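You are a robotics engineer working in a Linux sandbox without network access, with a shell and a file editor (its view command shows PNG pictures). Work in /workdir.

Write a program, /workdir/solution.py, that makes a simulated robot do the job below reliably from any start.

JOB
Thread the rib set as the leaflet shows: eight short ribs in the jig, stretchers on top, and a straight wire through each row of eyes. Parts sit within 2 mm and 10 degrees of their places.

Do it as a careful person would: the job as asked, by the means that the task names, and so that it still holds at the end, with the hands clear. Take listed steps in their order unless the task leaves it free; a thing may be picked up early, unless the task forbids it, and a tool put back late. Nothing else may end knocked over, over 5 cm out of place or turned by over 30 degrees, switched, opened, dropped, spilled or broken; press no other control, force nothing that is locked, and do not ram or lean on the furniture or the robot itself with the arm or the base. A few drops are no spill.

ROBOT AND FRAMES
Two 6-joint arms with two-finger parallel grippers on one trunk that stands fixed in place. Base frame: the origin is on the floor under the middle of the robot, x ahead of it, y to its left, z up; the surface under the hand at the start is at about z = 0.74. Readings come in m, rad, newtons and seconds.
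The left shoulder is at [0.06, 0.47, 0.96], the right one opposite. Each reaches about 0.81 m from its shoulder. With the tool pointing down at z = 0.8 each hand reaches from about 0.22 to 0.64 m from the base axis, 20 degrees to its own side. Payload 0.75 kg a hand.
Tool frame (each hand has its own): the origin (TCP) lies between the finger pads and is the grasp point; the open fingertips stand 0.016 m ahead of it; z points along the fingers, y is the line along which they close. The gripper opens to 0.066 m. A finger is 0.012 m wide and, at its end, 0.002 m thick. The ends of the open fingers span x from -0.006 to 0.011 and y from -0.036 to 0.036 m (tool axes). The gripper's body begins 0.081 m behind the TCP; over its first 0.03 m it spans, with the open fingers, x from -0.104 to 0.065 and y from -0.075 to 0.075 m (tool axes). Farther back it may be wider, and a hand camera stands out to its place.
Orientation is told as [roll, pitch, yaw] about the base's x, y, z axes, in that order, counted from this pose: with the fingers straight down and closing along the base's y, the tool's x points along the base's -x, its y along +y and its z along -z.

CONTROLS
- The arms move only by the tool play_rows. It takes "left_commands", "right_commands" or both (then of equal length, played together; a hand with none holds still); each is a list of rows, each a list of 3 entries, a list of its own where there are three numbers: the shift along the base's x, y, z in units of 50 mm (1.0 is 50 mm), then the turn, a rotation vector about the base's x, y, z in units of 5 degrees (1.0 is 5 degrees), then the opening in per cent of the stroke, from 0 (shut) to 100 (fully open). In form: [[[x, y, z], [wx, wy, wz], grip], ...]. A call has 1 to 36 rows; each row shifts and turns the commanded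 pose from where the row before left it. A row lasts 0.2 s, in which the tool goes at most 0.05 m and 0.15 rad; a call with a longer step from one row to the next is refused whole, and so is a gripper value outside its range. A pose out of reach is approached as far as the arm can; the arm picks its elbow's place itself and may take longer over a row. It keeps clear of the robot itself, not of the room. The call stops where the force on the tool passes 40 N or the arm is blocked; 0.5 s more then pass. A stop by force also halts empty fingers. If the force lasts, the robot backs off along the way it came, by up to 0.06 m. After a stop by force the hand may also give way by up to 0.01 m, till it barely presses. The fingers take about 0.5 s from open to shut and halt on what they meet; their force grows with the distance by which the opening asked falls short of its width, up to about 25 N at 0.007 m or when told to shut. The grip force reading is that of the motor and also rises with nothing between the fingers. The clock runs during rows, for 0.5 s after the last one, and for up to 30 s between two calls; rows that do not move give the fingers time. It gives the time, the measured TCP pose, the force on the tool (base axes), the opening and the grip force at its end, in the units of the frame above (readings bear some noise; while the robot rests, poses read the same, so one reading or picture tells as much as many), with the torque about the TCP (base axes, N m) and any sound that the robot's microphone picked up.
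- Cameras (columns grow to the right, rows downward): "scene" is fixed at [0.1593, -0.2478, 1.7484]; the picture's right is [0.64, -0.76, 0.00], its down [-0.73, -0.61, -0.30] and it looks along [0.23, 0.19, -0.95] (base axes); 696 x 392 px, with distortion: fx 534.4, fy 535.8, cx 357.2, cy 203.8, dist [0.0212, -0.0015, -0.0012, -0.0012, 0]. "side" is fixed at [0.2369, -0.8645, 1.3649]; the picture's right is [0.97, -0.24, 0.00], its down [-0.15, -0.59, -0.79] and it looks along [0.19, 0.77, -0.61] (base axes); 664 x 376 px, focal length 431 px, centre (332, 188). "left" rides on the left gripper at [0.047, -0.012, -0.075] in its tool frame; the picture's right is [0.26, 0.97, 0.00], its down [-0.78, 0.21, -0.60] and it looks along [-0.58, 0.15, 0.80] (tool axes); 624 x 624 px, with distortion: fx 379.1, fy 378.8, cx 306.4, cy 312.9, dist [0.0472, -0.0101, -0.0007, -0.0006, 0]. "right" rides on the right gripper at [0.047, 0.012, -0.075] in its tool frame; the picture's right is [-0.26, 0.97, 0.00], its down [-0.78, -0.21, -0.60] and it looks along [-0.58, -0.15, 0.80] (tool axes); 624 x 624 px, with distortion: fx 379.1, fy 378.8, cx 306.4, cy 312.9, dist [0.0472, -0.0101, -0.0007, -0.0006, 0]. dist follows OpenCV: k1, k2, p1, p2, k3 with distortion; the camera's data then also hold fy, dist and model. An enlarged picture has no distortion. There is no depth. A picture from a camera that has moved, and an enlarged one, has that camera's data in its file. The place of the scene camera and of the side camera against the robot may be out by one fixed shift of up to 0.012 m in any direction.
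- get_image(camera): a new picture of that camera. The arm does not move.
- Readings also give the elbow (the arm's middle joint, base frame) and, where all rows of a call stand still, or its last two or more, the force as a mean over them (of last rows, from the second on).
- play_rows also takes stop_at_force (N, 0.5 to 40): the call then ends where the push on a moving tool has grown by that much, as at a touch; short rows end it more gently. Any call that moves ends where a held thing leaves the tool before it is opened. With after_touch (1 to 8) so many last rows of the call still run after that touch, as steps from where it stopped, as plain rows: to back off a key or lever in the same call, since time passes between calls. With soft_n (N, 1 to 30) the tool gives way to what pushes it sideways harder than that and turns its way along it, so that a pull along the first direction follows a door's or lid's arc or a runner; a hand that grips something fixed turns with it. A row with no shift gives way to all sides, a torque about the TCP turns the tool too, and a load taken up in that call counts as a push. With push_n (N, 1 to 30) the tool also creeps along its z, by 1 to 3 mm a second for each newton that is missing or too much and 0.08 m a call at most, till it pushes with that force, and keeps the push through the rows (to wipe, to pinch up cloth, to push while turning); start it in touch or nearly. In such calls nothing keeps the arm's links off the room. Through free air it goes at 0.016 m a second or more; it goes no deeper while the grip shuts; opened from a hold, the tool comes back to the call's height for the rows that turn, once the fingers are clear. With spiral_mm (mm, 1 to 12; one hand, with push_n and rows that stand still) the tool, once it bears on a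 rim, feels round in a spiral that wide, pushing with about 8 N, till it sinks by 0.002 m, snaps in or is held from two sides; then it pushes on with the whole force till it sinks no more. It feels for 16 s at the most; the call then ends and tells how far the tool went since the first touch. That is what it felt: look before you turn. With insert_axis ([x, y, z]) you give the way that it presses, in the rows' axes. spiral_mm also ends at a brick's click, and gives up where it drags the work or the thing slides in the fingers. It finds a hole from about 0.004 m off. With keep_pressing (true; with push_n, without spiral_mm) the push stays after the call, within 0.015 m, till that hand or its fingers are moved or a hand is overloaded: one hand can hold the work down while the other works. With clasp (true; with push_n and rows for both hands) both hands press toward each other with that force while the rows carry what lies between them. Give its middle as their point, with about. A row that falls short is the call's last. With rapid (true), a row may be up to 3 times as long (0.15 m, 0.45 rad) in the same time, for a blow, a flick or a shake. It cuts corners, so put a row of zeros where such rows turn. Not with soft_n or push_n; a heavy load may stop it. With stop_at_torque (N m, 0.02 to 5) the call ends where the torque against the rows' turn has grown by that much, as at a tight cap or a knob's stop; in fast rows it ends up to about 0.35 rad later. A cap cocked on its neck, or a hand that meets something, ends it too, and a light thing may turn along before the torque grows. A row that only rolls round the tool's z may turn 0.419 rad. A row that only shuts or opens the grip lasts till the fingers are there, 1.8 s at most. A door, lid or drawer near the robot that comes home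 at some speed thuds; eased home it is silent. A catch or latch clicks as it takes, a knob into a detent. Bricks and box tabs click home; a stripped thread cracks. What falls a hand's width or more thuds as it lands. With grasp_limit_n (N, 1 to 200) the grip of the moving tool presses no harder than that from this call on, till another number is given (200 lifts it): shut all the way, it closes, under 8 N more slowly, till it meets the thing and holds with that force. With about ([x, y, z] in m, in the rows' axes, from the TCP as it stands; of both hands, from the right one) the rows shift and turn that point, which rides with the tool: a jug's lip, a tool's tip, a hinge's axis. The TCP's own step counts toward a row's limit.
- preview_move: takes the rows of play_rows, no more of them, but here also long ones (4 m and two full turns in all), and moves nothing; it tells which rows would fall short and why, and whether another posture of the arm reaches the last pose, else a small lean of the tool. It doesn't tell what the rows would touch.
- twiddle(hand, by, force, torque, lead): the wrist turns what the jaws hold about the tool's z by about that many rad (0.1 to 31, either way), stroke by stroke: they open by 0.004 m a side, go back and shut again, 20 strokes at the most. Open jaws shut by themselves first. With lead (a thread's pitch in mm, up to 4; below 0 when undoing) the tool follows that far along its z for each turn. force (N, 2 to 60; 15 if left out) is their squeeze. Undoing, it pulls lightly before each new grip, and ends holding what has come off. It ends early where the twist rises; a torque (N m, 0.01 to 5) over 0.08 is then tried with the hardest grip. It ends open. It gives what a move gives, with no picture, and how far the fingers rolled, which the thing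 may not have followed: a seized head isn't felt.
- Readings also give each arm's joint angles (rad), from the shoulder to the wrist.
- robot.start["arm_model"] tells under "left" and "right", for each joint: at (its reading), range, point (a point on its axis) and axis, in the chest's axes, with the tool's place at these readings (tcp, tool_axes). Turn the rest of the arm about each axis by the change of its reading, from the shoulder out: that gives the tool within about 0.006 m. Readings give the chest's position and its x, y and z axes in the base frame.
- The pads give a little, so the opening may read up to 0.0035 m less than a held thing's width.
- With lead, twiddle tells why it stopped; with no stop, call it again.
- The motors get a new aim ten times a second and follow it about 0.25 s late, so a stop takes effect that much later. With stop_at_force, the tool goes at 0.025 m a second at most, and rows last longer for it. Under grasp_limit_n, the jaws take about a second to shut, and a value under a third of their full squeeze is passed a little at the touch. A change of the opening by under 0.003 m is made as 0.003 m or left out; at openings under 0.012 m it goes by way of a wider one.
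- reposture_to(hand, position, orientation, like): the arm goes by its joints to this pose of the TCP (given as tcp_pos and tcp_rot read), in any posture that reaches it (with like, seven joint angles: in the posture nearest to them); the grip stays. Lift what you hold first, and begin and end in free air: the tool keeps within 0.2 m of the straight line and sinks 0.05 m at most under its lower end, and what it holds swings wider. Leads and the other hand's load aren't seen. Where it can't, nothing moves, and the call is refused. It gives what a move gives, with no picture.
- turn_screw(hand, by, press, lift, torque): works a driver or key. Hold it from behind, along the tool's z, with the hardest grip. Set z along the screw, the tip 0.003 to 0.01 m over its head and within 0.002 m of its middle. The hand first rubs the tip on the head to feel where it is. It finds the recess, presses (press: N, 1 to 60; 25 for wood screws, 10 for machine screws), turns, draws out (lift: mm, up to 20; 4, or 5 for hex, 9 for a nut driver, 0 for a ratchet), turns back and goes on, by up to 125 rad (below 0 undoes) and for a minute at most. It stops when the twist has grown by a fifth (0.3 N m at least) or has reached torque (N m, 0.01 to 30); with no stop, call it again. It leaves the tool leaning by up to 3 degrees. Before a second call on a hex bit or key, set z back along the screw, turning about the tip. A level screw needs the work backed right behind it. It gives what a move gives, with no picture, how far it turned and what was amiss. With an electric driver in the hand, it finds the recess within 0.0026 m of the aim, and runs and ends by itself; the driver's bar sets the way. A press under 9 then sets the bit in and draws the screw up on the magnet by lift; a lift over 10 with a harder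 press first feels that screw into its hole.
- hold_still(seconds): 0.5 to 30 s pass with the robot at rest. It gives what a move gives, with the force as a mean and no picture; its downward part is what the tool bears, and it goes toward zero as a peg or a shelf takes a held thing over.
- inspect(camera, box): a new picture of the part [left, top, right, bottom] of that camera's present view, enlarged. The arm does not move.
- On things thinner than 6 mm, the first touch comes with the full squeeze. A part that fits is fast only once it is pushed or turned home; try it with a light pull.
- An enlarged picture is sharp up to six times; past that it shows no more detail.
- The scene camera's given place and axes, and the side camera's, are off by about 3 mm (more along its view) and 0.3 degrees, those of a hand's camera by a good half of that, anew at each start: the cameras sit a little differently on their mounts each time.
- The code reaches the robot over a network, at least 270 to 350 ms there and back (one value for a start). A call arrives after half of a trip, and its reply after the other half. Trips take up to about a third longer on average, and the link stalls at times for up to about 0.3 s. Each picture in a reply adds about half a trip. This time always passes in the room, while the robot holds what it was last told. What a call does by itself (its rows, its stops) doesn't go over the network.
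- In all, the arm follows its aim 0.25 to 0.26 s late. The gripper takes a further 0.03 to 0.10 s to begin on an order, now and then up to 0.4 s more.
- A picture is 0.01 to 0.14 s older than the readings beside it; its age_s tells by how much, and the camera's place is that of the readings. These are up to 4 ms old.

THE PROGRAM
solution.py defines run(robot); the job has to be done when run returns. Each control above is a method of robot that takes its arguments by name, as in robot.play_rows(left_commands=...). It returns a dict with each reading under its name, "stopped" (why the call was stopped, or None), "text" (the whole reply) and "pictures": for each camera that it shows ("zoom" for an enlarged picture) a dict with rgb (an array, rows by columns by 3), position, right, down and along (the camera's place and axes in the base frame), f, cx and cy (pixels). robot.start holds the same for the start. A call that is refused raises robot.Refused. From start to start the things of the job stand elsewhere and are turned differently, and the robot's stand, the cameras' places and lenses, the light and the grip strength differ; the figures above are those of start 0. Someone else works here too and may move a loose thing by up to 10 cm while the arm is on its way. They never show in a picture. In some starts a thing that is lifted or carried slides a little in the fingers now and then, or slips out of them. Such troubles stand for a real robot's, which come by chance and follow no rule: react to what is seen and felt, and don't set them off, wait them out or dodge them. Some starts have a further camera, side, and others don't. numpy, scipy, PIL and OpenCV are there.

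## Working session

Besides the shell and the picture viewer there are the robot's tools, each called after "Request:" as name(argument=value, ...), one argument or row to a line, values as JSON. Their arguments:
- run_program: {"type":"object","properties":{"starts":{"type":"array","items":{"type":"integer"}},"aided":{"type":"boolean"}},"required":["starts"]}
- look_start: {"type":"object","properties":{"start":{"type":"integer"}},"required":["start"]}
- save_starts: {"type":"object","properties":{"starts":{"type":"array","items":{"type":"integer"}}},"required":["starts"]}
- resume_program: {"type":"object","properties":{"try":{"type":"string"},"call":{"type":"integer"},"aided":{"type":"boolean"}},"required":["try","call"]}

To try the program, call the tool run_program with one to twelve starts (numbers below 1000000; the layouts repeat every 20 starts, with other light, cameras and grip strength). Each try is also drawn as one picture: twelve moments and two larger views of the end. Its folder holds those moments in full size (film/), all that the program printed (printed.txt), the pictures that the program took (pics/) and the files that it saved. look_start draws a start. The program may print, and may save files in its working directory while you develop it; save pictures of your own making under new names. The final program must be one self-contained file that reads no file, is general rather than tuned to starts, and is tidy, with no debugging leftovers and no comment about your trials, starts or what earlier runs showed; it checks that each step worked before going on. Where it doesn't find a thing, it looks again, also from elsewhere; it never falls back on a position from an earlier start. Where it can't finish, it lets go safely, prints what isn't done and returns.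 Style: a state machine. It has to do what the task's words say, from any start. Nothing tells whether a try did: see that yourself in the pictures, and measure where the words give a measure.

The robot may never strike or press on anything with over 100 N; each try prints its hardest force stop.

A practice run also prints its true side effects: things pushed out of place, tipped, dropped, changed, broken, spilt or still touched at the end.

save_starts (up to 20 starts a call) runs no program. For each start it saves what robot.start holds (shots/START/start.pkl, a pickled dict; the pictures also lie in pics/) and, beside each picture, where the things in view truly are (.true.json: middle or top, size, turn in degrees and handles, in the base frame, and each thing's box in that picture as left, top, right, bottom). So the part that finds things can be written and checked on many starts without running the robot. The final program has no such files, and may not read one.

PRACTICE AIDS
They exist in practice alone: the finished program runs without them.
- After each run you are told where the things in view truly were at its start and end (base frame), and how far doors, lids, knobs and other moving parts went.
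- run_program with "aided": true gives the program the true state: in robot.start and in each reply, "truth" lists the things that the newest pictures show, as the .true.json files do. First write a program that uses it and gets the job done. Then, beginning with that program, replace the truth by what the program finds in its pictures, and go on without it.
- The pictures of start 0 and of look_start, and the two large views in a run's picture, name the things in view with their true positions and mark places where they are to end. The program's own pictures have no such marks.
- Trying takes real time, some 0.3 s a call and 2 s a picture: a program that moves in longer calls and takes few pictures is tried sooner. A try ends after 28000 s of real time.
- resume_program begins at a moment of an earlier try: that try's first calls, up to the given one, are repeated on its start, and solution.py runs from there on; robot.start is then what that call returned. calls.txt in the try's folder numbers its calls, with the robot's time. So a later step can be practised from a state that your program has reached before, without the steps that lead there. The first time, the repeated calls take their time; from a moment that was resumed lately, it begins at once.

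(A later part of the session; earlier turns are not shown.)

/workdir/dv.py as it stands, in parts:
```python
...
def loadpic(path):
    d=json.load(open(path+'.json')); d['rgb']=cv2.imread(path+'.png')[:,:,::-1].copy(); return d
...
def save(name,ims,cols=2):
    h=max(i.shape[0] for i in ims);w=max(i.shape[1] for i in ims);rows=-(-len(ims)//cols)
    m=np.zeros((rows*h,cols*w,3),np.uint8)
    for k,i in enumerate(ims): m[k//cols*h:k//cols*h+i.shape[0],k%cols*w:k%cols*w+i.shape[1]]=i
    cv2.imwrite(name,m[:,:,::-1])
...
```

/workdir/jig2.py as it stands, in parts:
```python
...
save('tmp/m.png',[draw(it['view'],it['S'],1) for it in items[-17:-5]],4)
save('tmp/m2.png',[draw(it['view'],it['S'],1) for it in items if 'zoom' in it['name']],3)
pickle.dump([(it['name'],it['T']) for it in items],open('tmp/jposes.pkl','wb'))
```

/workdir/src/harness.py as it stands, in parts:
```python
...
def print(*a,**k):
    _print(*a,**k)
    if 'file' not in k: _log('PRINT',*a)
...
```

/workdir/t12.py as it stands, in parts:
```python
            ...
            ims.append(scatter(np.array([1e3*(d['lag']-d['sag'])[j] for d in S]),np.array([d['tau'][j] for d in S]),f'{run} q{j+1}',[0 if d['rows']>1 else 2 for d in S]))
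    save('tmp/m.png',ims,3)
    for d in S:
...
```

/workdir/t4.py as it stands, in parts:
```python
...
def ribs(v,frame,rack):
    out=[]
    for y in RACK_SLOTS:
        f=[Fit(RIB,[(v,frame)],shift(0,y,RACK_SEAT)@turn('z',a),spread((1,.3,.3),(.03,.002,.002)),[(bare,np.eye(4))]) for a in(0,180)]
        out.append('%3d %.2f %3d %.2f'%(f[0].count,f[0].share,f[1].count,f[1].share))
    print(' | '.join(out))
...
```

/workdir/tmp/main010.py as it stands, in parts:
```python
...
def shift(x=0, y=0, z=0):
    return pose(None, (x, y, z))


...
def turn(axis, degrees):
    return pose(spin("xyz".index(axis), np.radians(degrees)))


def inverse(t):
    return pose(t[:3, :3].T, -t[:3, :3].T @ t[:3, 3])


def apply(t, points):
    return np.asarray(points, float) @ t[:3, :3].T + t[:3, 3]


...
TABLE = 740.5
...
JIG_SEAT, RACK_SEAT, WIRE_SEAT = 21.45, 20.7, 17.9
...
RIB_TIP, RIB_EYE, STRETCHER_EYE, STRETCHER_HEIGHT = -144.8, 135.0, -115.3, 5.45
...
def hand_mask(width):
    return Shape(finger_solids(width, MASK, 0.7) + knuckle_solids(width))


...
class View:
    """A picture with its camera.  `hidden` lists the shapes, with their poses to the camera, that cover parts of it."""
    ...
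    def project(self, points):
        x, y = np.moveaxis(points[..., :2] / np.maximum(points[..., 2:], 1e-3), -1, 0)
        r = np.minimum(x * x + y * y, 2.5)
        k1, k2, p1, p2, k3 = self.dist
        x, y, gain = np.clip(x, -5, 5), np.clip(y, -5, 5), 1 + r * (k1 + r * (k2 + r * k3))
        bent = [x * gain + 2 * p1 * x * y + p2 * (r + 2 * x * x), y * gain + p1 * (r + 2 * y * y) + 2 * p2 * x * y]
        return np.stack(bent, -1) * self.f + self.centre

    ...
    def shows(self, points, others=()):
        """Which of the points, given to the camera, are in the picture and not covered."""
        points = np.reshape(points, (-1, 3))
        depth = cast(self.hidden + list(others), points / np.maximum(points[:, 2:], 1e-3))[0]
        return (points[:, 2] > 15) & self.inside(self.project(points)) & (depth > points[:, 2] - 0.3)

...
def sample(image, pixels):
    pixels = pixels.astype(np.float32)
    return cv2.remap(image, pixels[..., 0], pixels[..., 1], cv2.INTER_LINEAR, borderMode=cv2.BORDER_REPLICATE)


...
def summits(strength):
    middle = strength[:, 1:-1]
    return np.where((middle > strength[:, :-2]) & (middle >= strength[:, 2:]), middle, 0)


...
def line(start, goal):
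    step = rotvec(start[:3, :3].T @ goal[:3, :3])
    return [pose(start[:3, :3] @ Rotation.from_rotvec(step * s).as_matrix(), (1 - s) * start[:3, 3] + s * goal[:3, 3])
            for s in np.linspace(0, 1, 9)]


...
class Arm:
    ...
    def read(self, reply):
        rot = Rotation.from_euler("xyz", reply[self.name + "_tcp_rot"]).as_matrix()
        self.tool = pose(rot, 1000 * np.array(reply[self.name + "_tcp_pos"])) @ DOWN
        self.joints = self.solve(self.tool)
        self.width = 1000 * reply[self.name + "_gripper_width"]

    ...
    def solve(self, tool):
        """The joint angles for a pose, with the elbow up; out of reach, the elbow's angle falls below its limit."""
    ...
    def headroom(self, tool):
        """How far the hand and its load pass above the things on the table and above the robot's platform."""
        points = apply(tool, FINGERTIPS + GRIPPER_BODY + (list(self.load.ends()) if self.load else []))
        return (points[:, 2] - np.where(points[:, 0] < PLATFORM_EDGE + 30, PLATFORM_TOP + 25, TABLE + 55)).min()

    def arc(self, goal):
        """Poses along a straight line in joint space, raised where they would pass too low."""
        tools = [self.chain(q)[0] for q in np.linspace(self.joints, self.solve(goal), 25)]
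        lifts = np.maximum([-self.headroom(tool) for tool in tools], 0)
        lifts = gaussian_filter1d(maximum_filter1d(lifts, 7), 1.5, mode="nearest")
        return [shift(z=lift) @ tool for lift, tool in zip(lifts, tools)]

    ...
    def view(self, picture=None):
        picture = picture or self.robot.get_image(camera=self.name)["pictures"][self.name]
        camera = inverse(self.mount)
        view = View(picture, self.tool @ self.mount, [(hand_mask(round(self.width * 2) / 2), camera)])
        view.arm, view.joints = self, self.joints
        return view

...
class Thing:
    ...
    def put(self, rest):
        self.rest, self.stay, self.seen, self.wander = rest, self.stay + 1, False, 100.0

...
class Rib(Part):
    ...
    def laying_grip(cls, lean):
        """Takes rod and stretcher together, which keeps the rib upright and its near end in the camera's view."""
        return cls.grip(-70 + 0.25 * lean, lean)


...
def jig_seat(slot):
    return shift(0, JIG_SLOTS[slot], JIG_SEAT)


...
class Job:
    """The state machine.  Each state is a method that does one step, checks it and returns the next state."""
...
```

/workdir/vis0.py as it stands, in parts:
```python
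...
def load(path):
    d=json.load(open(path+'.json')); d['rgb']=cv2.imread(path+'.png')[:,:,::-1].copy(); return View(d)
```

```bash
cd /workdir && cat > tmp/ribs.py <<'EOF'
import sys; sys.path.insert(0,'/workdir')
from dv import *
R=[r for f in sorted(glob.glob('/workdir/tmp/ribs_*.pkl')) for r in pickle.load(open(f,'rb'))]
def kind(r):
    s=r['st']
    if 'inspect_load' in s: return 'hand'
    if 'check_rib' in s: return 'check'
    if 'pass_rib' in s: return 'pass2' if 'close_on' in s else 'pass1'
    return 'take2' if 'close_on' in s else 'take1'
for r in R: r['kind']=kind(r)
def viewof(r):
    return View(loadpic(r['pic']),r['place'],[(hand_mask(round(r['width']*2)/2),inverse(r['mount']))])
def strip(v,P,x0,x1,z,k=6,hw=7):
    xs=np.arange(x0,x1,1/k); ys=np.arange(-hw,hw,1/k)
    g=np.stack(np.meshgrid(xs,ys,[z],indexing='xy'),-1)[:,:,0]
    px=v.project(apply(P,g)).astype(np.float32)
    im=cv2.remap(v.rgb,px[...,0],px[...,1],cv2.INTER_CUBIC)
    return np.clip(255*(im/255.)**.7,0,255).astype(np.uint8)
EOF
cat > tmp/a.py <<'EOF'
exec(open('tmp/ribs.py').read())
from collections import Counter
print(Counter(r['kind'] for r in R))
rng=np.random.default_rng(1); ims=[]
for kd in ('take1','take2','pass1','pass2','hand','hand'):
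    L=[r for r in R if r['kind']==kd]
    for i in rng.choice(len(L),min(len(L),16),replace=False):
        r=L[i]; v=viewof(r); P=r['frame']@r['pose']
        a=strip(v,P,-135,-100,7.0); b=strip(v,P,-15,15,7.0)
        for x in (-118.5,-112.1): a[:8,int((x+135)*6)]=(255,0,0)
        for x in (-5.85,5.63): b[:8,int((x+15)*6)]=(255,0,0)
        im=np.ascontiguousarray(np.hstack([a,b])); cv2.putText(im,'%s %s %d'%(kd,r['run'][9:],r['n']),(2,80),0,.4,(255,255,0)); ims.append(im[:, :]); im[-1]=255; im[:,-1]=255
save('tmp/m.png',ims[:64],4); save('tmp/m2.png',[i[:,:210] for i in ims[64:]],6)
EOF
python3 - < tmp/a.py
```

```text
Counter({'hand': 108, 'take1': 61, 'take2': 61, 'check': 53, 'pass1': 12, 'pass2': 12})
```

View /workdir/tmp/m.png

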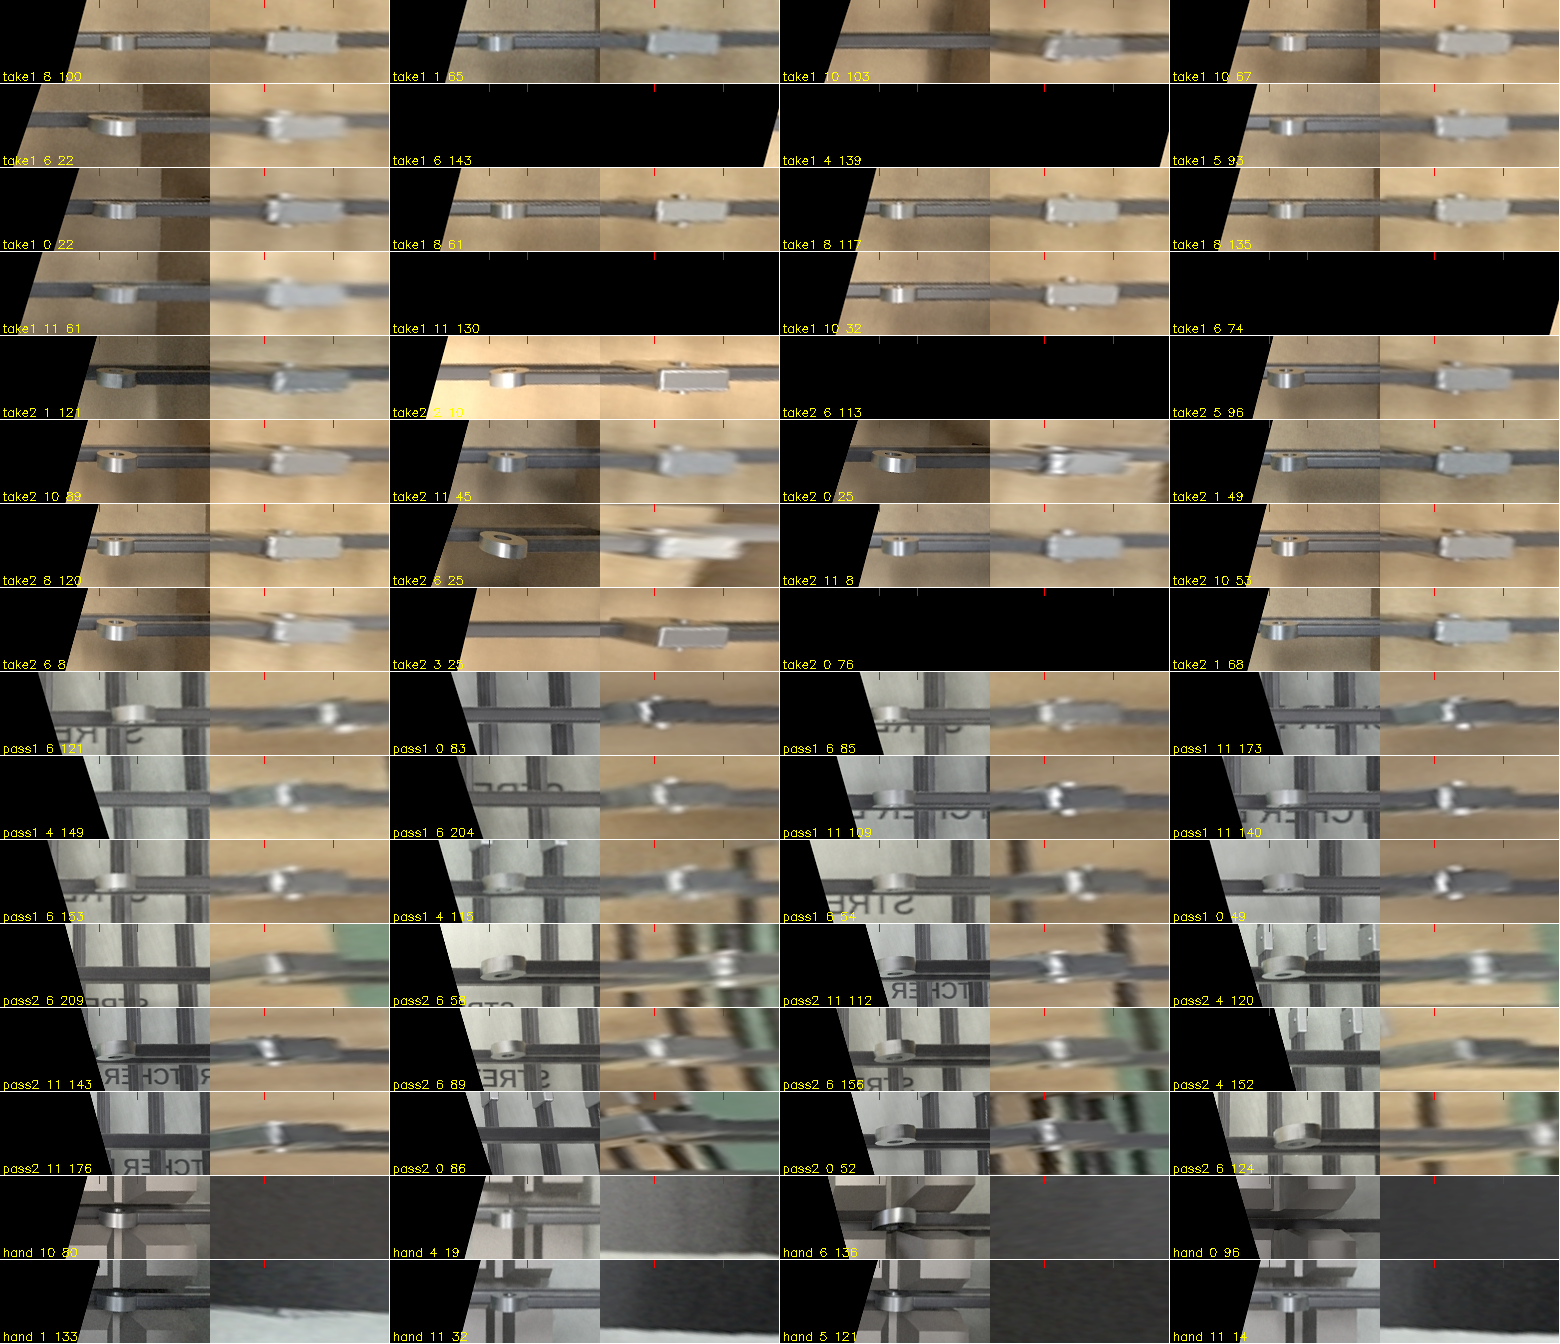

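View /workdir/tmp/m2.png

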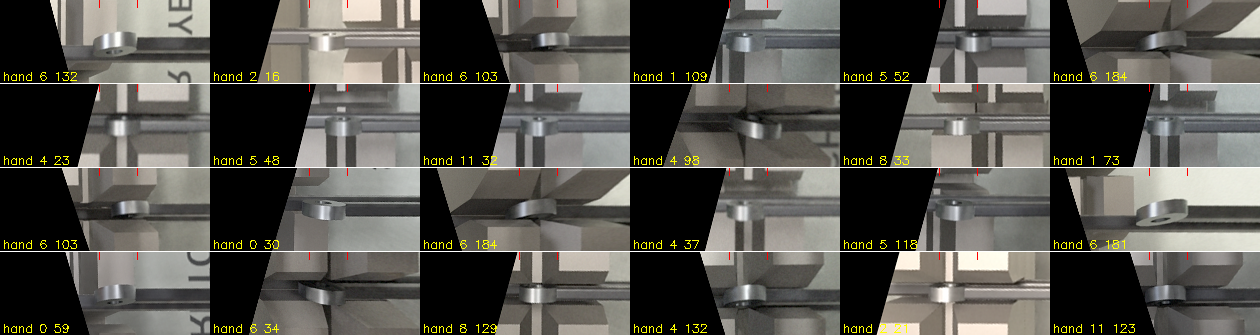

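```bash
cd /workdir && cat > tmp/a.py <<'EOF'
exec(open('tmp/ribs.py').read())
from scipy.ndimage import uniform_filter1d
rng=np.random.default_rng(1)
W=np.zeros((900,1500,3),np.uint8)+255
for j,kd in enumerate(('take1','take2','pass2','hand')):
    L=[r for r in R if r['kind']==kd]
    for i in rng.choice(len(L),min(len(L),25),replace=False):
        r=L[i]; v=viewof(r); P=r['frame']@r['pose']
        xs=np.arange(-15,25,.25)
        pts=apply(P,np.c_[xs+STRETCHER_EYE,0*xs,0*xs+5.45+1])
        ok=v.shows(pts)
        if ok.sum()<100: continue
        t=sample(v.tone,v.project(pts)[None])[0].mean(1); t=t-np.median(t[ok&(xs>5)])
        col=tuple(int(c) for c in rng.integers(0,220,3))
        pp=np.c_[(j%2)*750+(xs+15)*18,(j//2)*450+380-t*330][ok].astype(np.int32)
        cv2.polylines(W,[pp],False,col,1,cv2.LINE_AA)
    for x in (-3.22,3.22): cv2.line(W,(int((j%2)*750+(x+15)*18),(j//2)*450),(int((j%2)*750+(x+15)*18),(j//2)*450+440),(255,0,0))
    for y in (0,.1,.2,.5): cv2.line(W,((j%2)*750,int((j//2)*450+380-y*330)),((j%2)*750+20,int((j//2)*450+380-y*330)),(0,0,0))
    cv2.putText(W,kd,((j%2)*750+500,(j//2)*450+30),0,.8,(0,0,0))
save('tmp/m.png',[W],1)
EOF
python3 - < tmp/a.py
```

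```text
(no output)
```

View /workdir/tmp/m.png

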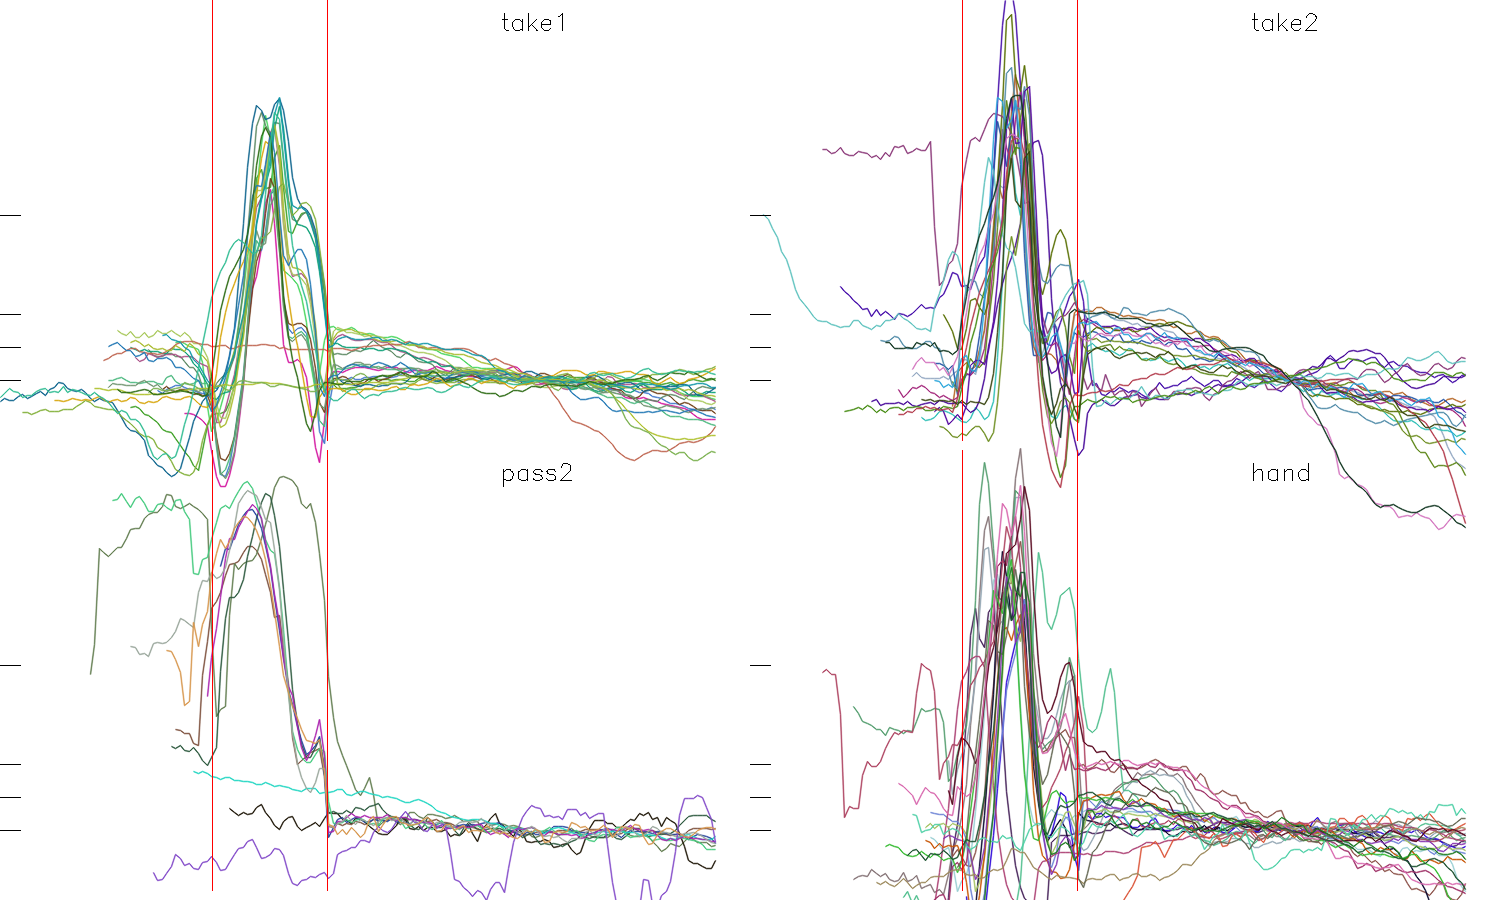

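```bash
cd /workdir && cat > tmp/a.py <<'EOF'
from dv import *
start=pickle.load(open('shots/1/start.pkl','rb'))
class Rob: pass
r=Rob(); r.start=start; job=Job(r); a=job.left
job.jig.put(shift(410,-15,TABLE)); job.rack.put(shift(410,245,TABLE))
rib=Rib(job.rack,shift(0,36,RACK_SEAT)@turn('z',180)); g=Rib.laying_grip(35)
a.tool=shift(z=14)@job.rack.rest@rib.place@g; a.joints=a.solve(a.tool); a.load=rib; rib.in_tool=inverse(g)
goal=job.jig.rest@shift(z=22)@jig_seat(7)@g
print(a.joints,a.solve(goal))
for t in a.arc(goal): print(t[:3,3],a.solve(t), '%.0f'%a.headroom(t))
EOF
python3 - < tmp/a.py
```

```text
[-0.34  1.01  0.96 -0.2   1.74  2.82] [-1.28  1.13  0.69  0.63  1.2  -1.48]
[474.52 281.   869.66] [-0.34  0.89  0.92 -0.21  1.91  2.79] 60
[474.62 268.99 879.33] [-0.38  0.88  0.89 -0.17  1.92  2.61] 63
[474.6  256.71 893.66] [-0.42  0.87  0.85 -0.14  1.95  2.43] 64
[474.42 244.12 909.94] [-0.46  0.86  0.79 -0.1   1.98  2.25] 63
[474.05 231.2  925.85] [-0.5   0.86  0.72 -0.07  2.02  2.08] 61
[473.43 217.93 939.97] [-0.54  0.87  0.65 -0.03  2.05  1.92] 55
[472.53 204.28 951.43] [-0.58  0.89  0.57  0.01  2.09  1.75] 47
[471.3  190.25 959.7 ] [-0.62  0.92  0.48  0.05  2.12  1.59] 37
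[469.67 175.83 964.77] [-0.65  0.95  0.39  0.09  2.14  1.44] 26
[467.61 161.02 967.21] [-0.69  1.    0.29  0.14  2.17  1.29] 15
[465.04 145.81 968.08] [-0.73  1.05  0.19  0.18  2.18  1.14] 7
[461.91 130.22 968.37] [-0.77  1.05  0.18  0.22  2.16  0.99] 1
[458.16 114.27 968.68] [-0.81  1.05  0.17  0.25  2.13  0.83] -0
[453.73  97.97 969.12] [-0.85  1.06  0.17  0.29  2.09  0.67] 3
[448.57  81.35 969.34] [-0.89  1.06  0.16  0.32  2.06  0.51] 11
[442.62  64.45 968.52] [-0.93  1.07  0.16  0.35  2.02  0.35] 21
[435.82  47.3  965.55] [-0.96  1.07  0.16  0.38  1.98  0.18] 32
[428.13  29.96 959.59] [-1.    1.08  0.17  0.41  1.93  0.01] 42
[419.49  12.47 950.38] [-1.04  1.09  0.19  0.43  1.87 -0.16] 51
[409.85  -5.11 938.19] [-1.08  1.04  0.34  0.45  1.74 -0.37] 58
[399.18 -22.71 923.64] [-1.12  1.01  0.45  0.47  1.63 -0.58] 62
[387.43 -40.28 907.65] [-1.16  1.    0.53  0.5   1.53 -0.79] 64
[374.58 -57.73 891.59] [-1.2   1.01  0.58  0.53  1.45 -0.99] 63
[360.61 -75.   877.69] [-1.24  1.02  0.61  0.57  1.38 -1.19] 62
[345.48 -92.   868.53] [-1.28  1.04  0.63  0.6   1.32 -1.38] 59
```

```bash
cd /workdir && python3 - <<'EOF'
import pickle
s=pickle.load(open('shots/1/start.pkl','rb'))
for j in s['arm_model']['left']['joints'] if 'joints' in s['arm_model']['left'] else s['arm_model']['left']: print(j)
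print(s['text'][:1500])
EOF
cat > tmp/a.py <<'EOF'
exec(open('tmp/ribs.py').read())
def glint(view, place, way, others=()):
    past = way * np.arange(-30, 25, 0.25)
    middle = (STRETCHER_EYE if way < 0 else -3.9, 0, STRETCHER_HEIGHT)
    points = apply(place, np.outer(past, (1, 0, 0))[:, None] + middle + [(0, y, 0) for y in (-0.4, 0.4)] if 0 else np.outer(past, (1, 0, 0))[:, None] + middle + np.array([(0, -.4, 1), (0, .4, 1)]))
    shown = view.shows(points, others).reshape(-1, 2).all(1)
    if shown.sum() < 60: return None
    past, light = past[shown], sample(view.tone, view.project(points[shown])).mean(2).min(1)
    light = light - np.median(light[:50]) - 0.35
    if light.max() < 0.1: return None
    first = past[np.argmax(light > 0)]
    weight = np.maximum(light, 0) * (np.abs(past - first) < 4)
    return past @ weight / weight.sum()
from collections import defaultdict
D=defaultdict(list)
for r in R:
    v=viewof(r); P=r['frame']@r['pose']
    for way in (-1,1):
        g=glint(v,P,way)
        x=r['pose'][0,3]*np.sign(r['pose'][0,0]) if r['kind'].startswith('take') else 0
        D[r['kind'],way].append(np.nan if g is None else g+x)
for k,v in D.items(): print(k,np.round(np.sort(v),1))
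EOF
python3 - < tmp/a.py
```

```text
at
range
point
axis
slides
tcp
tool_axes
time: 0.0
left_tcp_pos: [0.3048, 0.1809, 1.0768]
left_tcp_rot: [0.016, 0.012, -0.002]
left_contact_force: [-0.7, -0.9, -0.1]
left_wrist_torque: [0.01, 0.03, -0.02]
left_gripper_width: 0.0661
left_finger_force: 0.0
left_joint angles: [0.869, 0.082, 0.0, 1.415, 0.0, 1.667, 0.866]
left_elbow: [0.1139, 0.4059, 1.254]
right_tcp_pos: [0.3439, -0.072, 1.0023]
right_tcp_rot: [-0.016, 0.016, 0.009]
right_contact_force: [-0.4, 0.8, 0.6]
right_wrist_torque: [-0.01, -0.01, 0.01]
right_gripper_width: 0.0661
right_finger_force: 0.1
right_joint angles: [0.949, 0.489, 0.0, 1.065, 0.003, 1.611, 0.941]
right_elbow: [0.1732, -0.3128, 1.1971]
chest position: [0.0001, 0.0, 0.9601]
chest axes: [[1.0, 0.0004, 0.0], [-0.0004, 1.0, 0.0], [0.0, 0.0, 1.0]]
('take1', -1) [-0.2 -0.1 -0.1 -0.  -0.  -0.   0.   0.   0.   0.1  0.1  0.1  0.1  0.1  0.1  0.1  0.1  0.2  0.2  0.2  0.2  0.2  0.2  0.2  0.2  0.2  0.2  0.2  0.3  0.3  0.3  0.4  0.4  0.5  0.5  0.5  0.6
  0.6  0.7  0.7  0.8  0.8  1.1  1.4  1.4  nan  nan  nan  nan  nan  nan  nan  nan  nan  nan  nan  nan  nan  nan  nan  nan]
('take1', 1) [0.6 0.7 0.7 0.8 0.8 0.8 0.8 0.8 0.9 0.9 0.9 0.9 0.9 0.9 0.9 1.  1.  1.  1.  1.  1.1 1.1 1.2 1.2 1.3 1.4 1.4 1.4 1.4 1.5 1.5 1.6 1.6 1.6 1.7 1.8 1.8 1.8 1.8 1.8 2.3 2.6 nan nan nan nan nan
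 nan nan nan nan nan nan nan nan nan nan nan nan nan nan]
('take2', -1) [-1.7 -1.2 -1.1 -0.8 -0.5 -0.5 -0.4 -0.4 -0.4 -0.4 -0.4 -0.3 -0.3 -0.3 -0.3 -0.3 -0.2 -0.2 -0.2 -0.2 -0.2 -0.2 -0.2 -0.2 -0.2 -0.2 -0.1 -0.1 -0.1 -0.1 -0.1 -0.  -0.   0.1  0.2  0.2  0.3
  0.3  0.8  1.3  2.3  6.7 10.2 12.7 13.9 17.9  nan  nan  nan  nan  nan  nan  nan  nan  nan  nan  nan  nan  nan  nan  nan]
('take2', 1) [0.1 0.1 0.8 0.8 1.  1.1 1.3 1.3 1.3 1.3 1.3 1.4 1.5 1.5 1.5 1.6 1.7 1.8 1.8 1.8 1.8 1.9 1.9 2.  2.  2.  2.1 2.2 2.2 2.2 2.4 2.5 2.6 2.6 2.7 3.2 4.  nan nan nan nan nan nan nan nan nan nan
 nan nan nan nan nan nan nan nan nan nan nan nan nan nan]
('hand', -1) [-2.6 -2.5 -2.  -1.9 -1.8 -1.4 -1.1 -1.  -1.  -1.  -1.  -0.9 -0.9 -0.8 -0.8 -0.8 -0.7 -0.6 -0.5 -0.5 -0.5 -0.5 -0.5 -0.4 -0.4 -0.4 -0.3 -0.3 -0.3 -0.3 -0.3 -0.3 -0.2 -0.2 -0.2 -0.2 -0.2
 -0.2 -0.2 -0.2 -0.2 -0.2 -0.2 -0.2 -0.2 -0.2 -0.2 -0.1 -0.1 -0.1 -0.1 -0.1 -0.1 -0.1 -0.1 -0.1 -0.1 -0.1 -0.1 -0.  -0.  -0.  -0.  -0.   0.   0.   0.   0.   0.   0.   0.1  0.1  0.1  0.1
  0.1  0.1  0.2  0.2  0.2  0.2  0.2  0.2  0.2  0.2  0.2  0.3  0.3  0.4  0.5  0.9  1.1  1.1  1.6  1.7  2.1  2.2  2.2  6.6  7.5  7.5  7.8  8.   9.7 11.   nan  nan  nan  nan]
('hand', 1) [nan nan nan nan nan nan nan nan nan nan nan nan nan nan nan nan nan nan nan nan nan nan nan nan nan nan nan nan nan nan nan nan nan nan nan nan nan nan nan nan nan nan nan nan nan nan nan
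 nan nan nan nan nan nan nan nan nan nan nan nan nan nan nan nan nan nan nan nan nan nan nan nan nan nan nan nan nan nan nan nan nan nan nan nan nan nan nan nan nan nan nan nan nan nan nan
 nan nan nan nan nan nan nan nan nan nan nan nan nan nan]
('check', -1) [-18.5  -1.2  -1.1  -1.   -0.9  -0.8  -0.4  -0.4  -0.2  -0.1  -0.1  -0.1  -0.1  -0.1  -0.   -0.    0.    0.    0.1   0.1   0.1   0.2   0.2   0.2   0.3   0.3   0.3   0.3   0.4   0.5   nan
   nan   nan   nan   nan   nan   nan   nan   nan   nan   nan   nan   nan   nan   nan   nan   nan   nan   nan   nan   nan   nan   nan]
('check', 1) [-0.   0.3  0.4  0.5  0.5  0.6  0.7  0.7  0.7  0.7  0.7  0.7  0.8  0.8  0.8  0.8  0.8  0.8  0.9  0.9  0.9  0.9  0.9  0.9  0.9  0.9  0.9  0.9  0.9  1.   1.   1.   1.   1.   1.   1.   1.
  1.1  1.1  1.1  1.1  1.1  1.1  1.1  1.2  1.2  1.2  1.3  1.4  1.4  3.3 15.4  nan]
('pass1', -1) [-1.3 -1.  -0.9 -0.8 -0.6 -0.4 -0.1  2.6  nan  nan  nan  nan]
('pass1', 1) [-2.8 -0.8 -0.2 -0.   0.4  0.6  1.   1.   1.9  2.3  3.8  9.6]
('pass2', -1) [-1.2 -1.2 -1.1 -1.1 -1.  -1.  -0.8  1.3  nan  nan  nan  nan]
('pass2', 1) [-0.3  0.   0.   1.   1.4  1.8  7.2 10.8 17.5  nan  nan  nan]
```

```bash
cd /workdir && python3 - <<'EOF'
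import pickle
s=pickle.load(open('shots/1/start.pkl','rb'))
print(s['arm_model']['left']['range'])
EOF
cat > tmp/a.py <<'EOF'
exec(open('tmp/ribs.py').read())
def glint(view, place, way, others=()):
    past = way * np.arange(-30, 30, 0.25)
    lines = np.array([(STRETCHER_EYE if way < 0 else -2.7, y, STRETCHER_HEIGHT + 1) for y in (-0.4, 0.4)])
    points = apply(place, np.outer(past, (1, 0, 0))[:, None] + lines)
    light = sample(view.tone, view.project(points)).mean(2).min(1)
    light[~view.shows(points, others).reshape(-1, 2).all(1)] = np.nan
    past, rise = past[16:], np.nan_to_num(light[16:] - light[:-16]) - 0.25
    if rise.max() < 0.1: return None
    weight = np.maximum(rise, 0) * (np.abs(past - past[np.argmax(rise > 0.1)]) < 3.5)
    return past @ weight / weight.sum()
from collections import defaultdict
D=defaultdict(list)
for r in R:
    v=viewof(r); P=r['frame']@r['pose']
    for way in (-1,1):
        g=glint(v,P,way)
        x=r['pose'][0,3]*np.sign(r['pose'][0,0]) if r['kind'].startswith('take') else 0
        D[r['kind'],way].append(np.nan if g is None else g+x)
        if g is not None and abs(g+x)>1.6 and way<0: print(r['kind'],r['run'],r['n'],'%.1f'%(g+x))
for k,v in D.items(): v=np.array(v); print(k,np.isnan(v).sum(),np.round(np.nanpercentile(v,[0,5,25,50,75,95,100]),1) if not np.isnan(v).all() else '')
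EOF
python3 - < tmp/a.py
```

```text
[[-3.05433, 3.05433], [-1.81514, 1.22173], [0.0, 0.0], [0.03491, 3.10669], [-3.05433, 3.05433], [-1.8326, 2.19911], [-3.05433, 3.05433]]
take2 010_start1 9 19.0
check 010_start1 24 -18.6
hand 010_start10 26 2.0
hand 010_start11 93 -2.0
hand 010_start2 21 -2.8
hand 010_start4 79 -1.7
hand 010_start4 94 2.7
hand 010_start5 48 2.1
hand 010_start5 52 2.1
take2 010_start5 61 22.7
hand 010_start6 98 2.3
hand 010_start6 103 3.0
pass1 010_start6 121 2.9
hand 010_start6 181 2.8
hand 010_start6 184 -1.9
hand 010_start8 19 -2.2
('take1', -1) 16 [-0.2 -0.2 -0.   0.1  0.5  1.2  1.5]
('take1', 1) 12 [-0.8 -0.6 -0.5 -0.3  0.1  0.5  0.9]
('take2', -1) 15 [-1.3 -0.5 -0.4 -0.3 -0.1  1.1 22.7]
('take2', 1) 14 [-0.6 -0.2  0.1  0.5  1.   1.7  2.7]
('hand', -1) 4 [-2.8 -1.2 -0.5 -0.3 -0.1  2.1  3. ]
('hand', 1) 108 
('check', -1) 23 [-18.6  -1.2  -0.4  -0.    0.3   0.4   0.6]
('check', 1) 0 [-1.6 -1.1 -0.7 -0.6 -0.4 -0.3 13.7]
('pass1', -1) 4 [-1.2 -1.  -0.4 -0.3 -0.   1.9  2.9]
('pass1', 1) 0 [-4.1 -2.9 -1.3 -0.4  0.6  5.2  8.4]
('pass2', -1) 4 [-1.  -1.  -0.9 -0.6 -0.5  0.8  1.5]
('pass2', 1) 2 [-1.6 -1.4 -1.  -0.   4.5 13.  16.1]
```

```bash
cd /workdir && cat > tmp/a.py <<'EOF'
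exec(open('tmp/ribs.py').read())
ims=[]
for run,n in [(1,9),(5,61),(10,26),(11,93),(2,21),(4,79),(4,94),(5,48),(6,98),(6,181),(6,184),(8,19)]:
    r=[r for r in R if r['run']=='010_start%d'%run and r['n']==n][0]; v=viewof(r); P=r['frame']@r['pose']
    a=strip(v,P,-128,-85,6.45,10,5)
    for x in (-118.5,-112.1): a[:12,int((x+128)*10)]=(255,0,0)
    cv2.putText(a,'%s %d %d'%(r['kind'],run,n),(2,95),0,.5,(255,255,0)); a[-1]=255; ims.append(a)
save('tmp/m.png',ims,3)
EOF
python3 - < tmp/a.py
```

```text
(no output)
```

View /workdir/tmp/m.png

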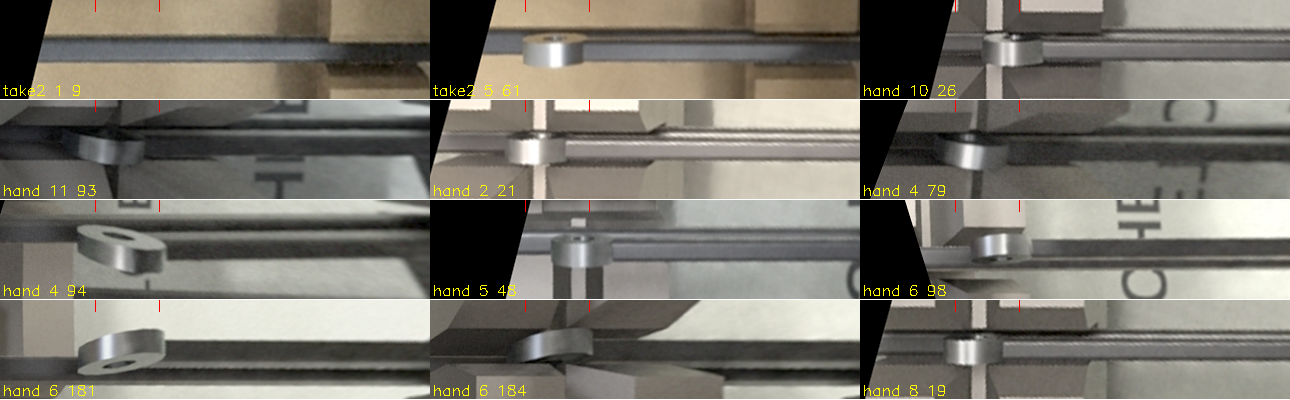

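```bash
cd /workdir && cat > tmp/a.py <<'EOF'
exec(open('tmp/ribs.py').read())
def stretcher_end(view, place, way, others=(),dbg=False):
    past = way * np.arange(-30, 30, 0.2)
    lines = np.array([(-112.2 if way < 0 else -5.85, y, STRETCHER_HEIGHT + 1.27) for y in (-0.6, 0, 0.6)])
    points = apply(place, np.outer(past, (1, 0, 0))[:, None] + lines)
    light = sample(view.tone, view.project(points)).mean(2)
    shown = view.shows(points, others).reshape(-1, 3).all(1)
    change = np.abs(light[4:] - light[:-4]).min(1) * (shown[4:] & shown[:-4])
    past=past[2:-2]
    if dbg: return past,change
    strong = np.flatnonzero(change > 0.13)
    if not len(strong): return None
    peaks = np.flatnonzero(summits(change[None])[0] > 0.045) + 1
    return past[peaks[peaks > strong[0] - 25][0]]
from collections import defaultdict
D=defaultdict(list); ims=[]
for r in R:
    v=viewof(r); P=r['frame']@r['pose']
    for way in (-1,1):
        g=stretcher_end(v,P,way)
        x=r['pose'][0,3]*np.sign(r['pose'][0,0]) if r['kind'].startswith('take') else 0
        D[r['kind'],way].append(np.nan if g is None else g+x)
        if way<0 and (g is not None and abs(g+x)>1.1 or g is None and r['kind']=='hand'):
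            a=strip(v,P,-128,-88,6.72,8,5); p,c=stretcher_end(v,P,way,dbg=True)
            a[:12,int((-112.2+128)*8)]=(255,0,0)
            if g is not None and g>-15 and g<24: a[:22,int((-112.2+g+128)*8)]=(0,255,0)
            b=np.zeros((50,a.shape[1],3),np.uint8)+255; cv2.polylines(b,[np.c_[(p-112.2+128)*8,48-c*150].astype(np.int32)],False,(0,0,255)); b[48-7,::6]=0
            cv2.putText(a,'%s %s %d'%(r['kind'],r['run'][9:],r['n']),(2,75),0,.5,(255,255,0)); ims.append(np.vstack([a,b]))
for k,v in D.items(): v=np.array(v); print(k,np.isnan(v).sum(),np.round(np.nanpercentile(v,[0,5,25,50,75,95,100]),1) if not np.isnan(v).all() else '')
save('tmp/m.png',ims[:45],5); print(len(ims))
EOF
python3 - < tmp/a.py
```

```text
('take1', -1) 16 [-0.8 -0.7 -0.4  0.1  0.3  0.5  0.6]
('take1', 1) 16 [-3.7 -2.3  0.5  0.7  0.9  1.3  1.4]
('take2', -1) 14 [-0.6 -0.5  0.1  0.2  0.3  1.2 28. ]
('take2', 1) 19 [-0.9 -0.5  0.3  1.1  1.4  2.2  3.5]
('hand', -1) 4 [-3.2 -2.4 -0.6  0.   0.4  2.6  4.2]
('hand', 1) 108 
('check', -1) 22 [-13.4  -1.9  -0.8  -0.6  -0.4   0.3   0.4]
('check', 1) 0 [-1.2 -0.4  0.2  0.4  0.4  0.6 14.4]
('pass1', -1) 4 [-2.8 -2.  -0.6 -0.3 -0.2  1.9  3. ]
('pass1', 1) 0 [-2.  -1.3  0.2  1.   2.4  6.5  9.6]
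('pass2', -1) 4 [0.  0.  0.  0.  0.  1.7 2.6]
('pass2', 1) 1 [-1.2 -0.6  0.4  1.   5.5 13.3 16.8]
43
```

View /workdir/tmp/m.png

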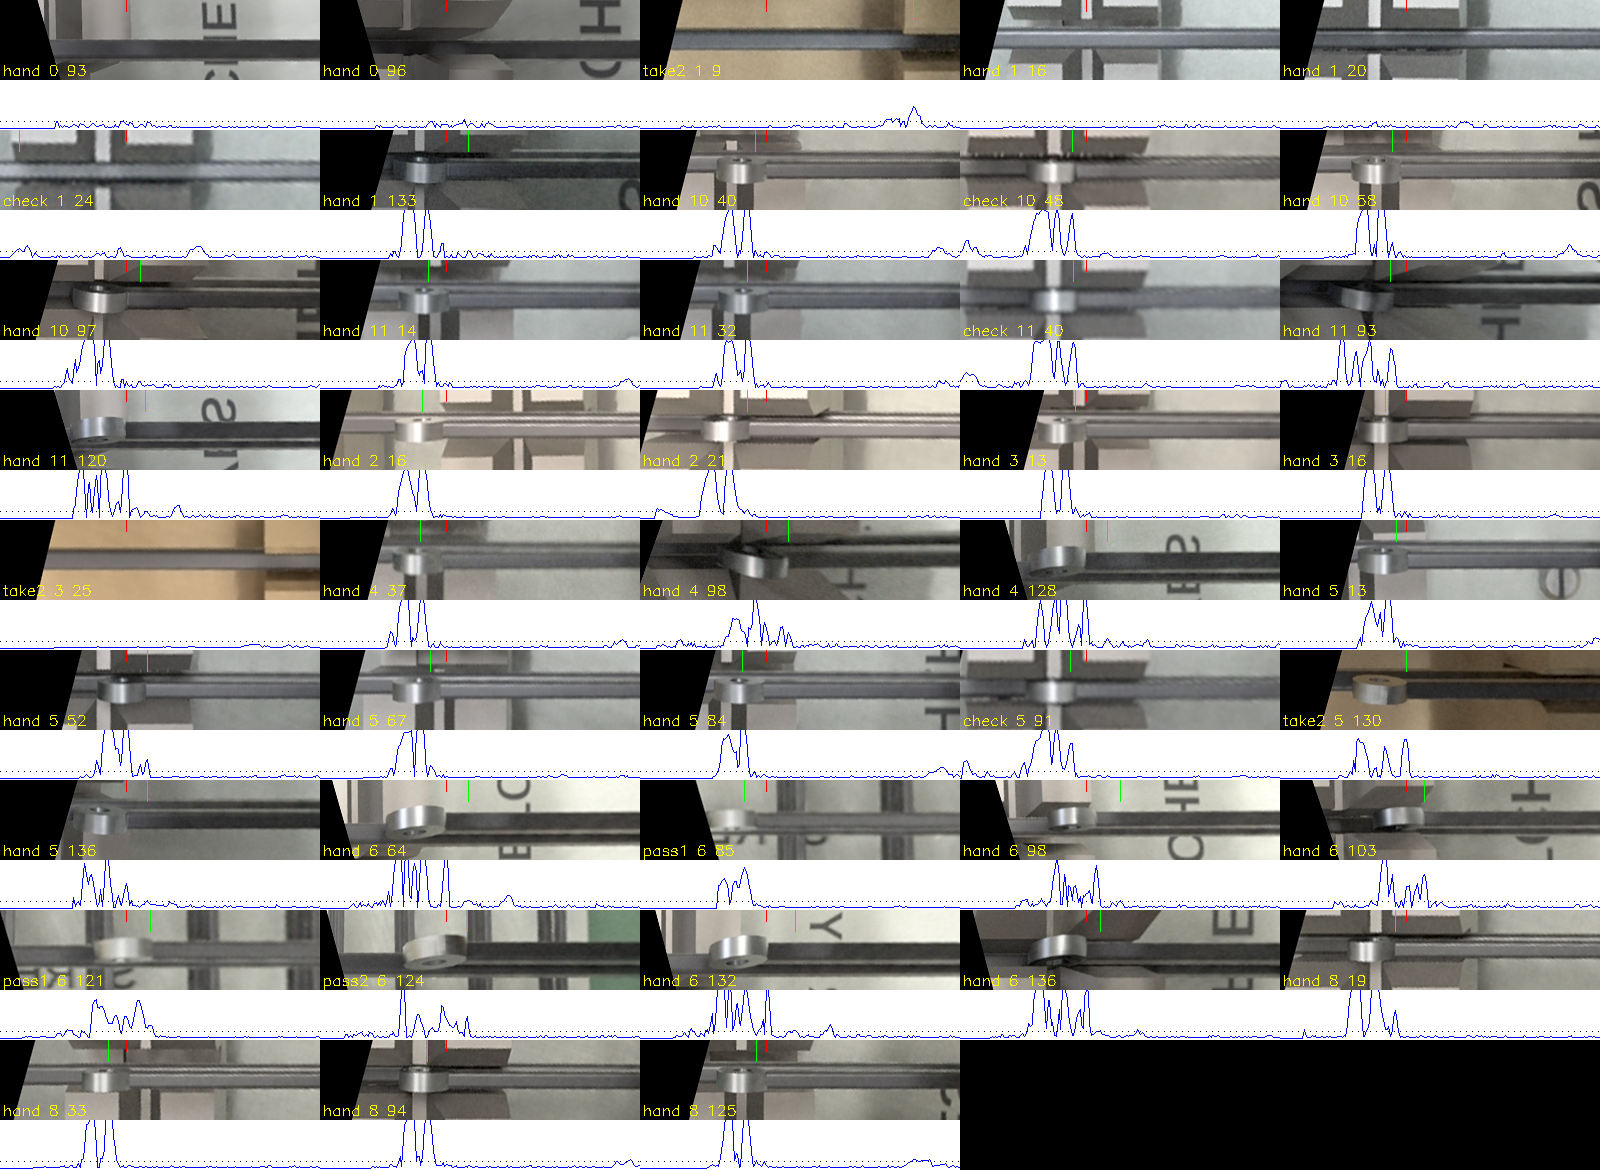

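```bash
cd /workdir && cat > tmp/a.py <<'EOF'
exec(open('tmp/ribs.py').read())
def eye_offset(view, place, others=(),dbg=False):
    past = np.arange(30, -30, -0.2)
    lines = np.array([(STRETCHER_EYE, y, STRETCHER_HEIGHT + 0.5) for y in (-0.5, 0, 0.5)])
    points = apply(place, np.outer(past, (1, 0, 0))[:, None] + lines)
    light = sample(view.tone, view.project(points)).mean(2)
    shown = view.shows(points, others).reshape(-1, 3).all(1)
    busy = past[2:-2][(np.abs(light[4:] - light[:-4]).min(1) > 0.09) & shown[4:] & shown[:-4]]
    for first in busy:
        ring = busy[(busy <= first) & (busy > first - 8.5)]
        if len(ring) > 9: return (ring[0]+ring[-1])/2
from collections import defaultdict
D=defaultdict(list); ims=[]
for r in R:
    v=viewof(r); P=r['frame']@r['pose']
    g=eye_offset(v,P)
    x=r['pose'][0,3]*np.sign(r['pose'][0,0]) if r['kind'].startswith('take') else 0
    D[r['kind']].append(np.nan if g is None else g+x)
    if (g is not None and abs(g+x)>1.1 or g is None and r['kind']=='hand'):
        a=strip(v,P,-128,-98,5.95,8,5)
        a[:12,int((-115.3+128)*8)]=(255,0,0)
        if g is not None and g>-12 and g<17: a[:22,int((-115.3+g+128)*8)]=(0,255,0)
        cv2.putText(a,'%s %s %d %s'%(r['kind'],r['run'][9:],r['n'],g and round(g,1)),(2,75),0,.5,(255,255,0)); ims.append(a)
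for k,v in D.items(): v=np.array(v); print(k,np.isnan(v).sum(),np.round(np.nanpercentile(v,[0,5,25,50,75,95,100]),1) if not np.isnan(v).all() else '')
save('tmp/m.png',ims[:48],6); print(len(ims))
EOF
python3 - < tmp/a.py
```

```text
take1 16 [-0.2 -0.1  0.3  0.5  0.7  0.9  1.2]
take2 17 [-0.1  0.1  0.4  0.6  0.8  1.2  1.6]
hand 4 [-2.2 -1.3 -0.6  0.1  0.6  1.   3. ]
check 23 [-19.2  -1.1  -0.3   0.2   0.3   1.1   1.7]
pass1 4 [-0.8 -0.8 -0.5 -0.2 -0.1  1.6  2.5]
pass2 5 [-0.3 -0.2  0.1  0.4  1.   2.   2.2]
31
```

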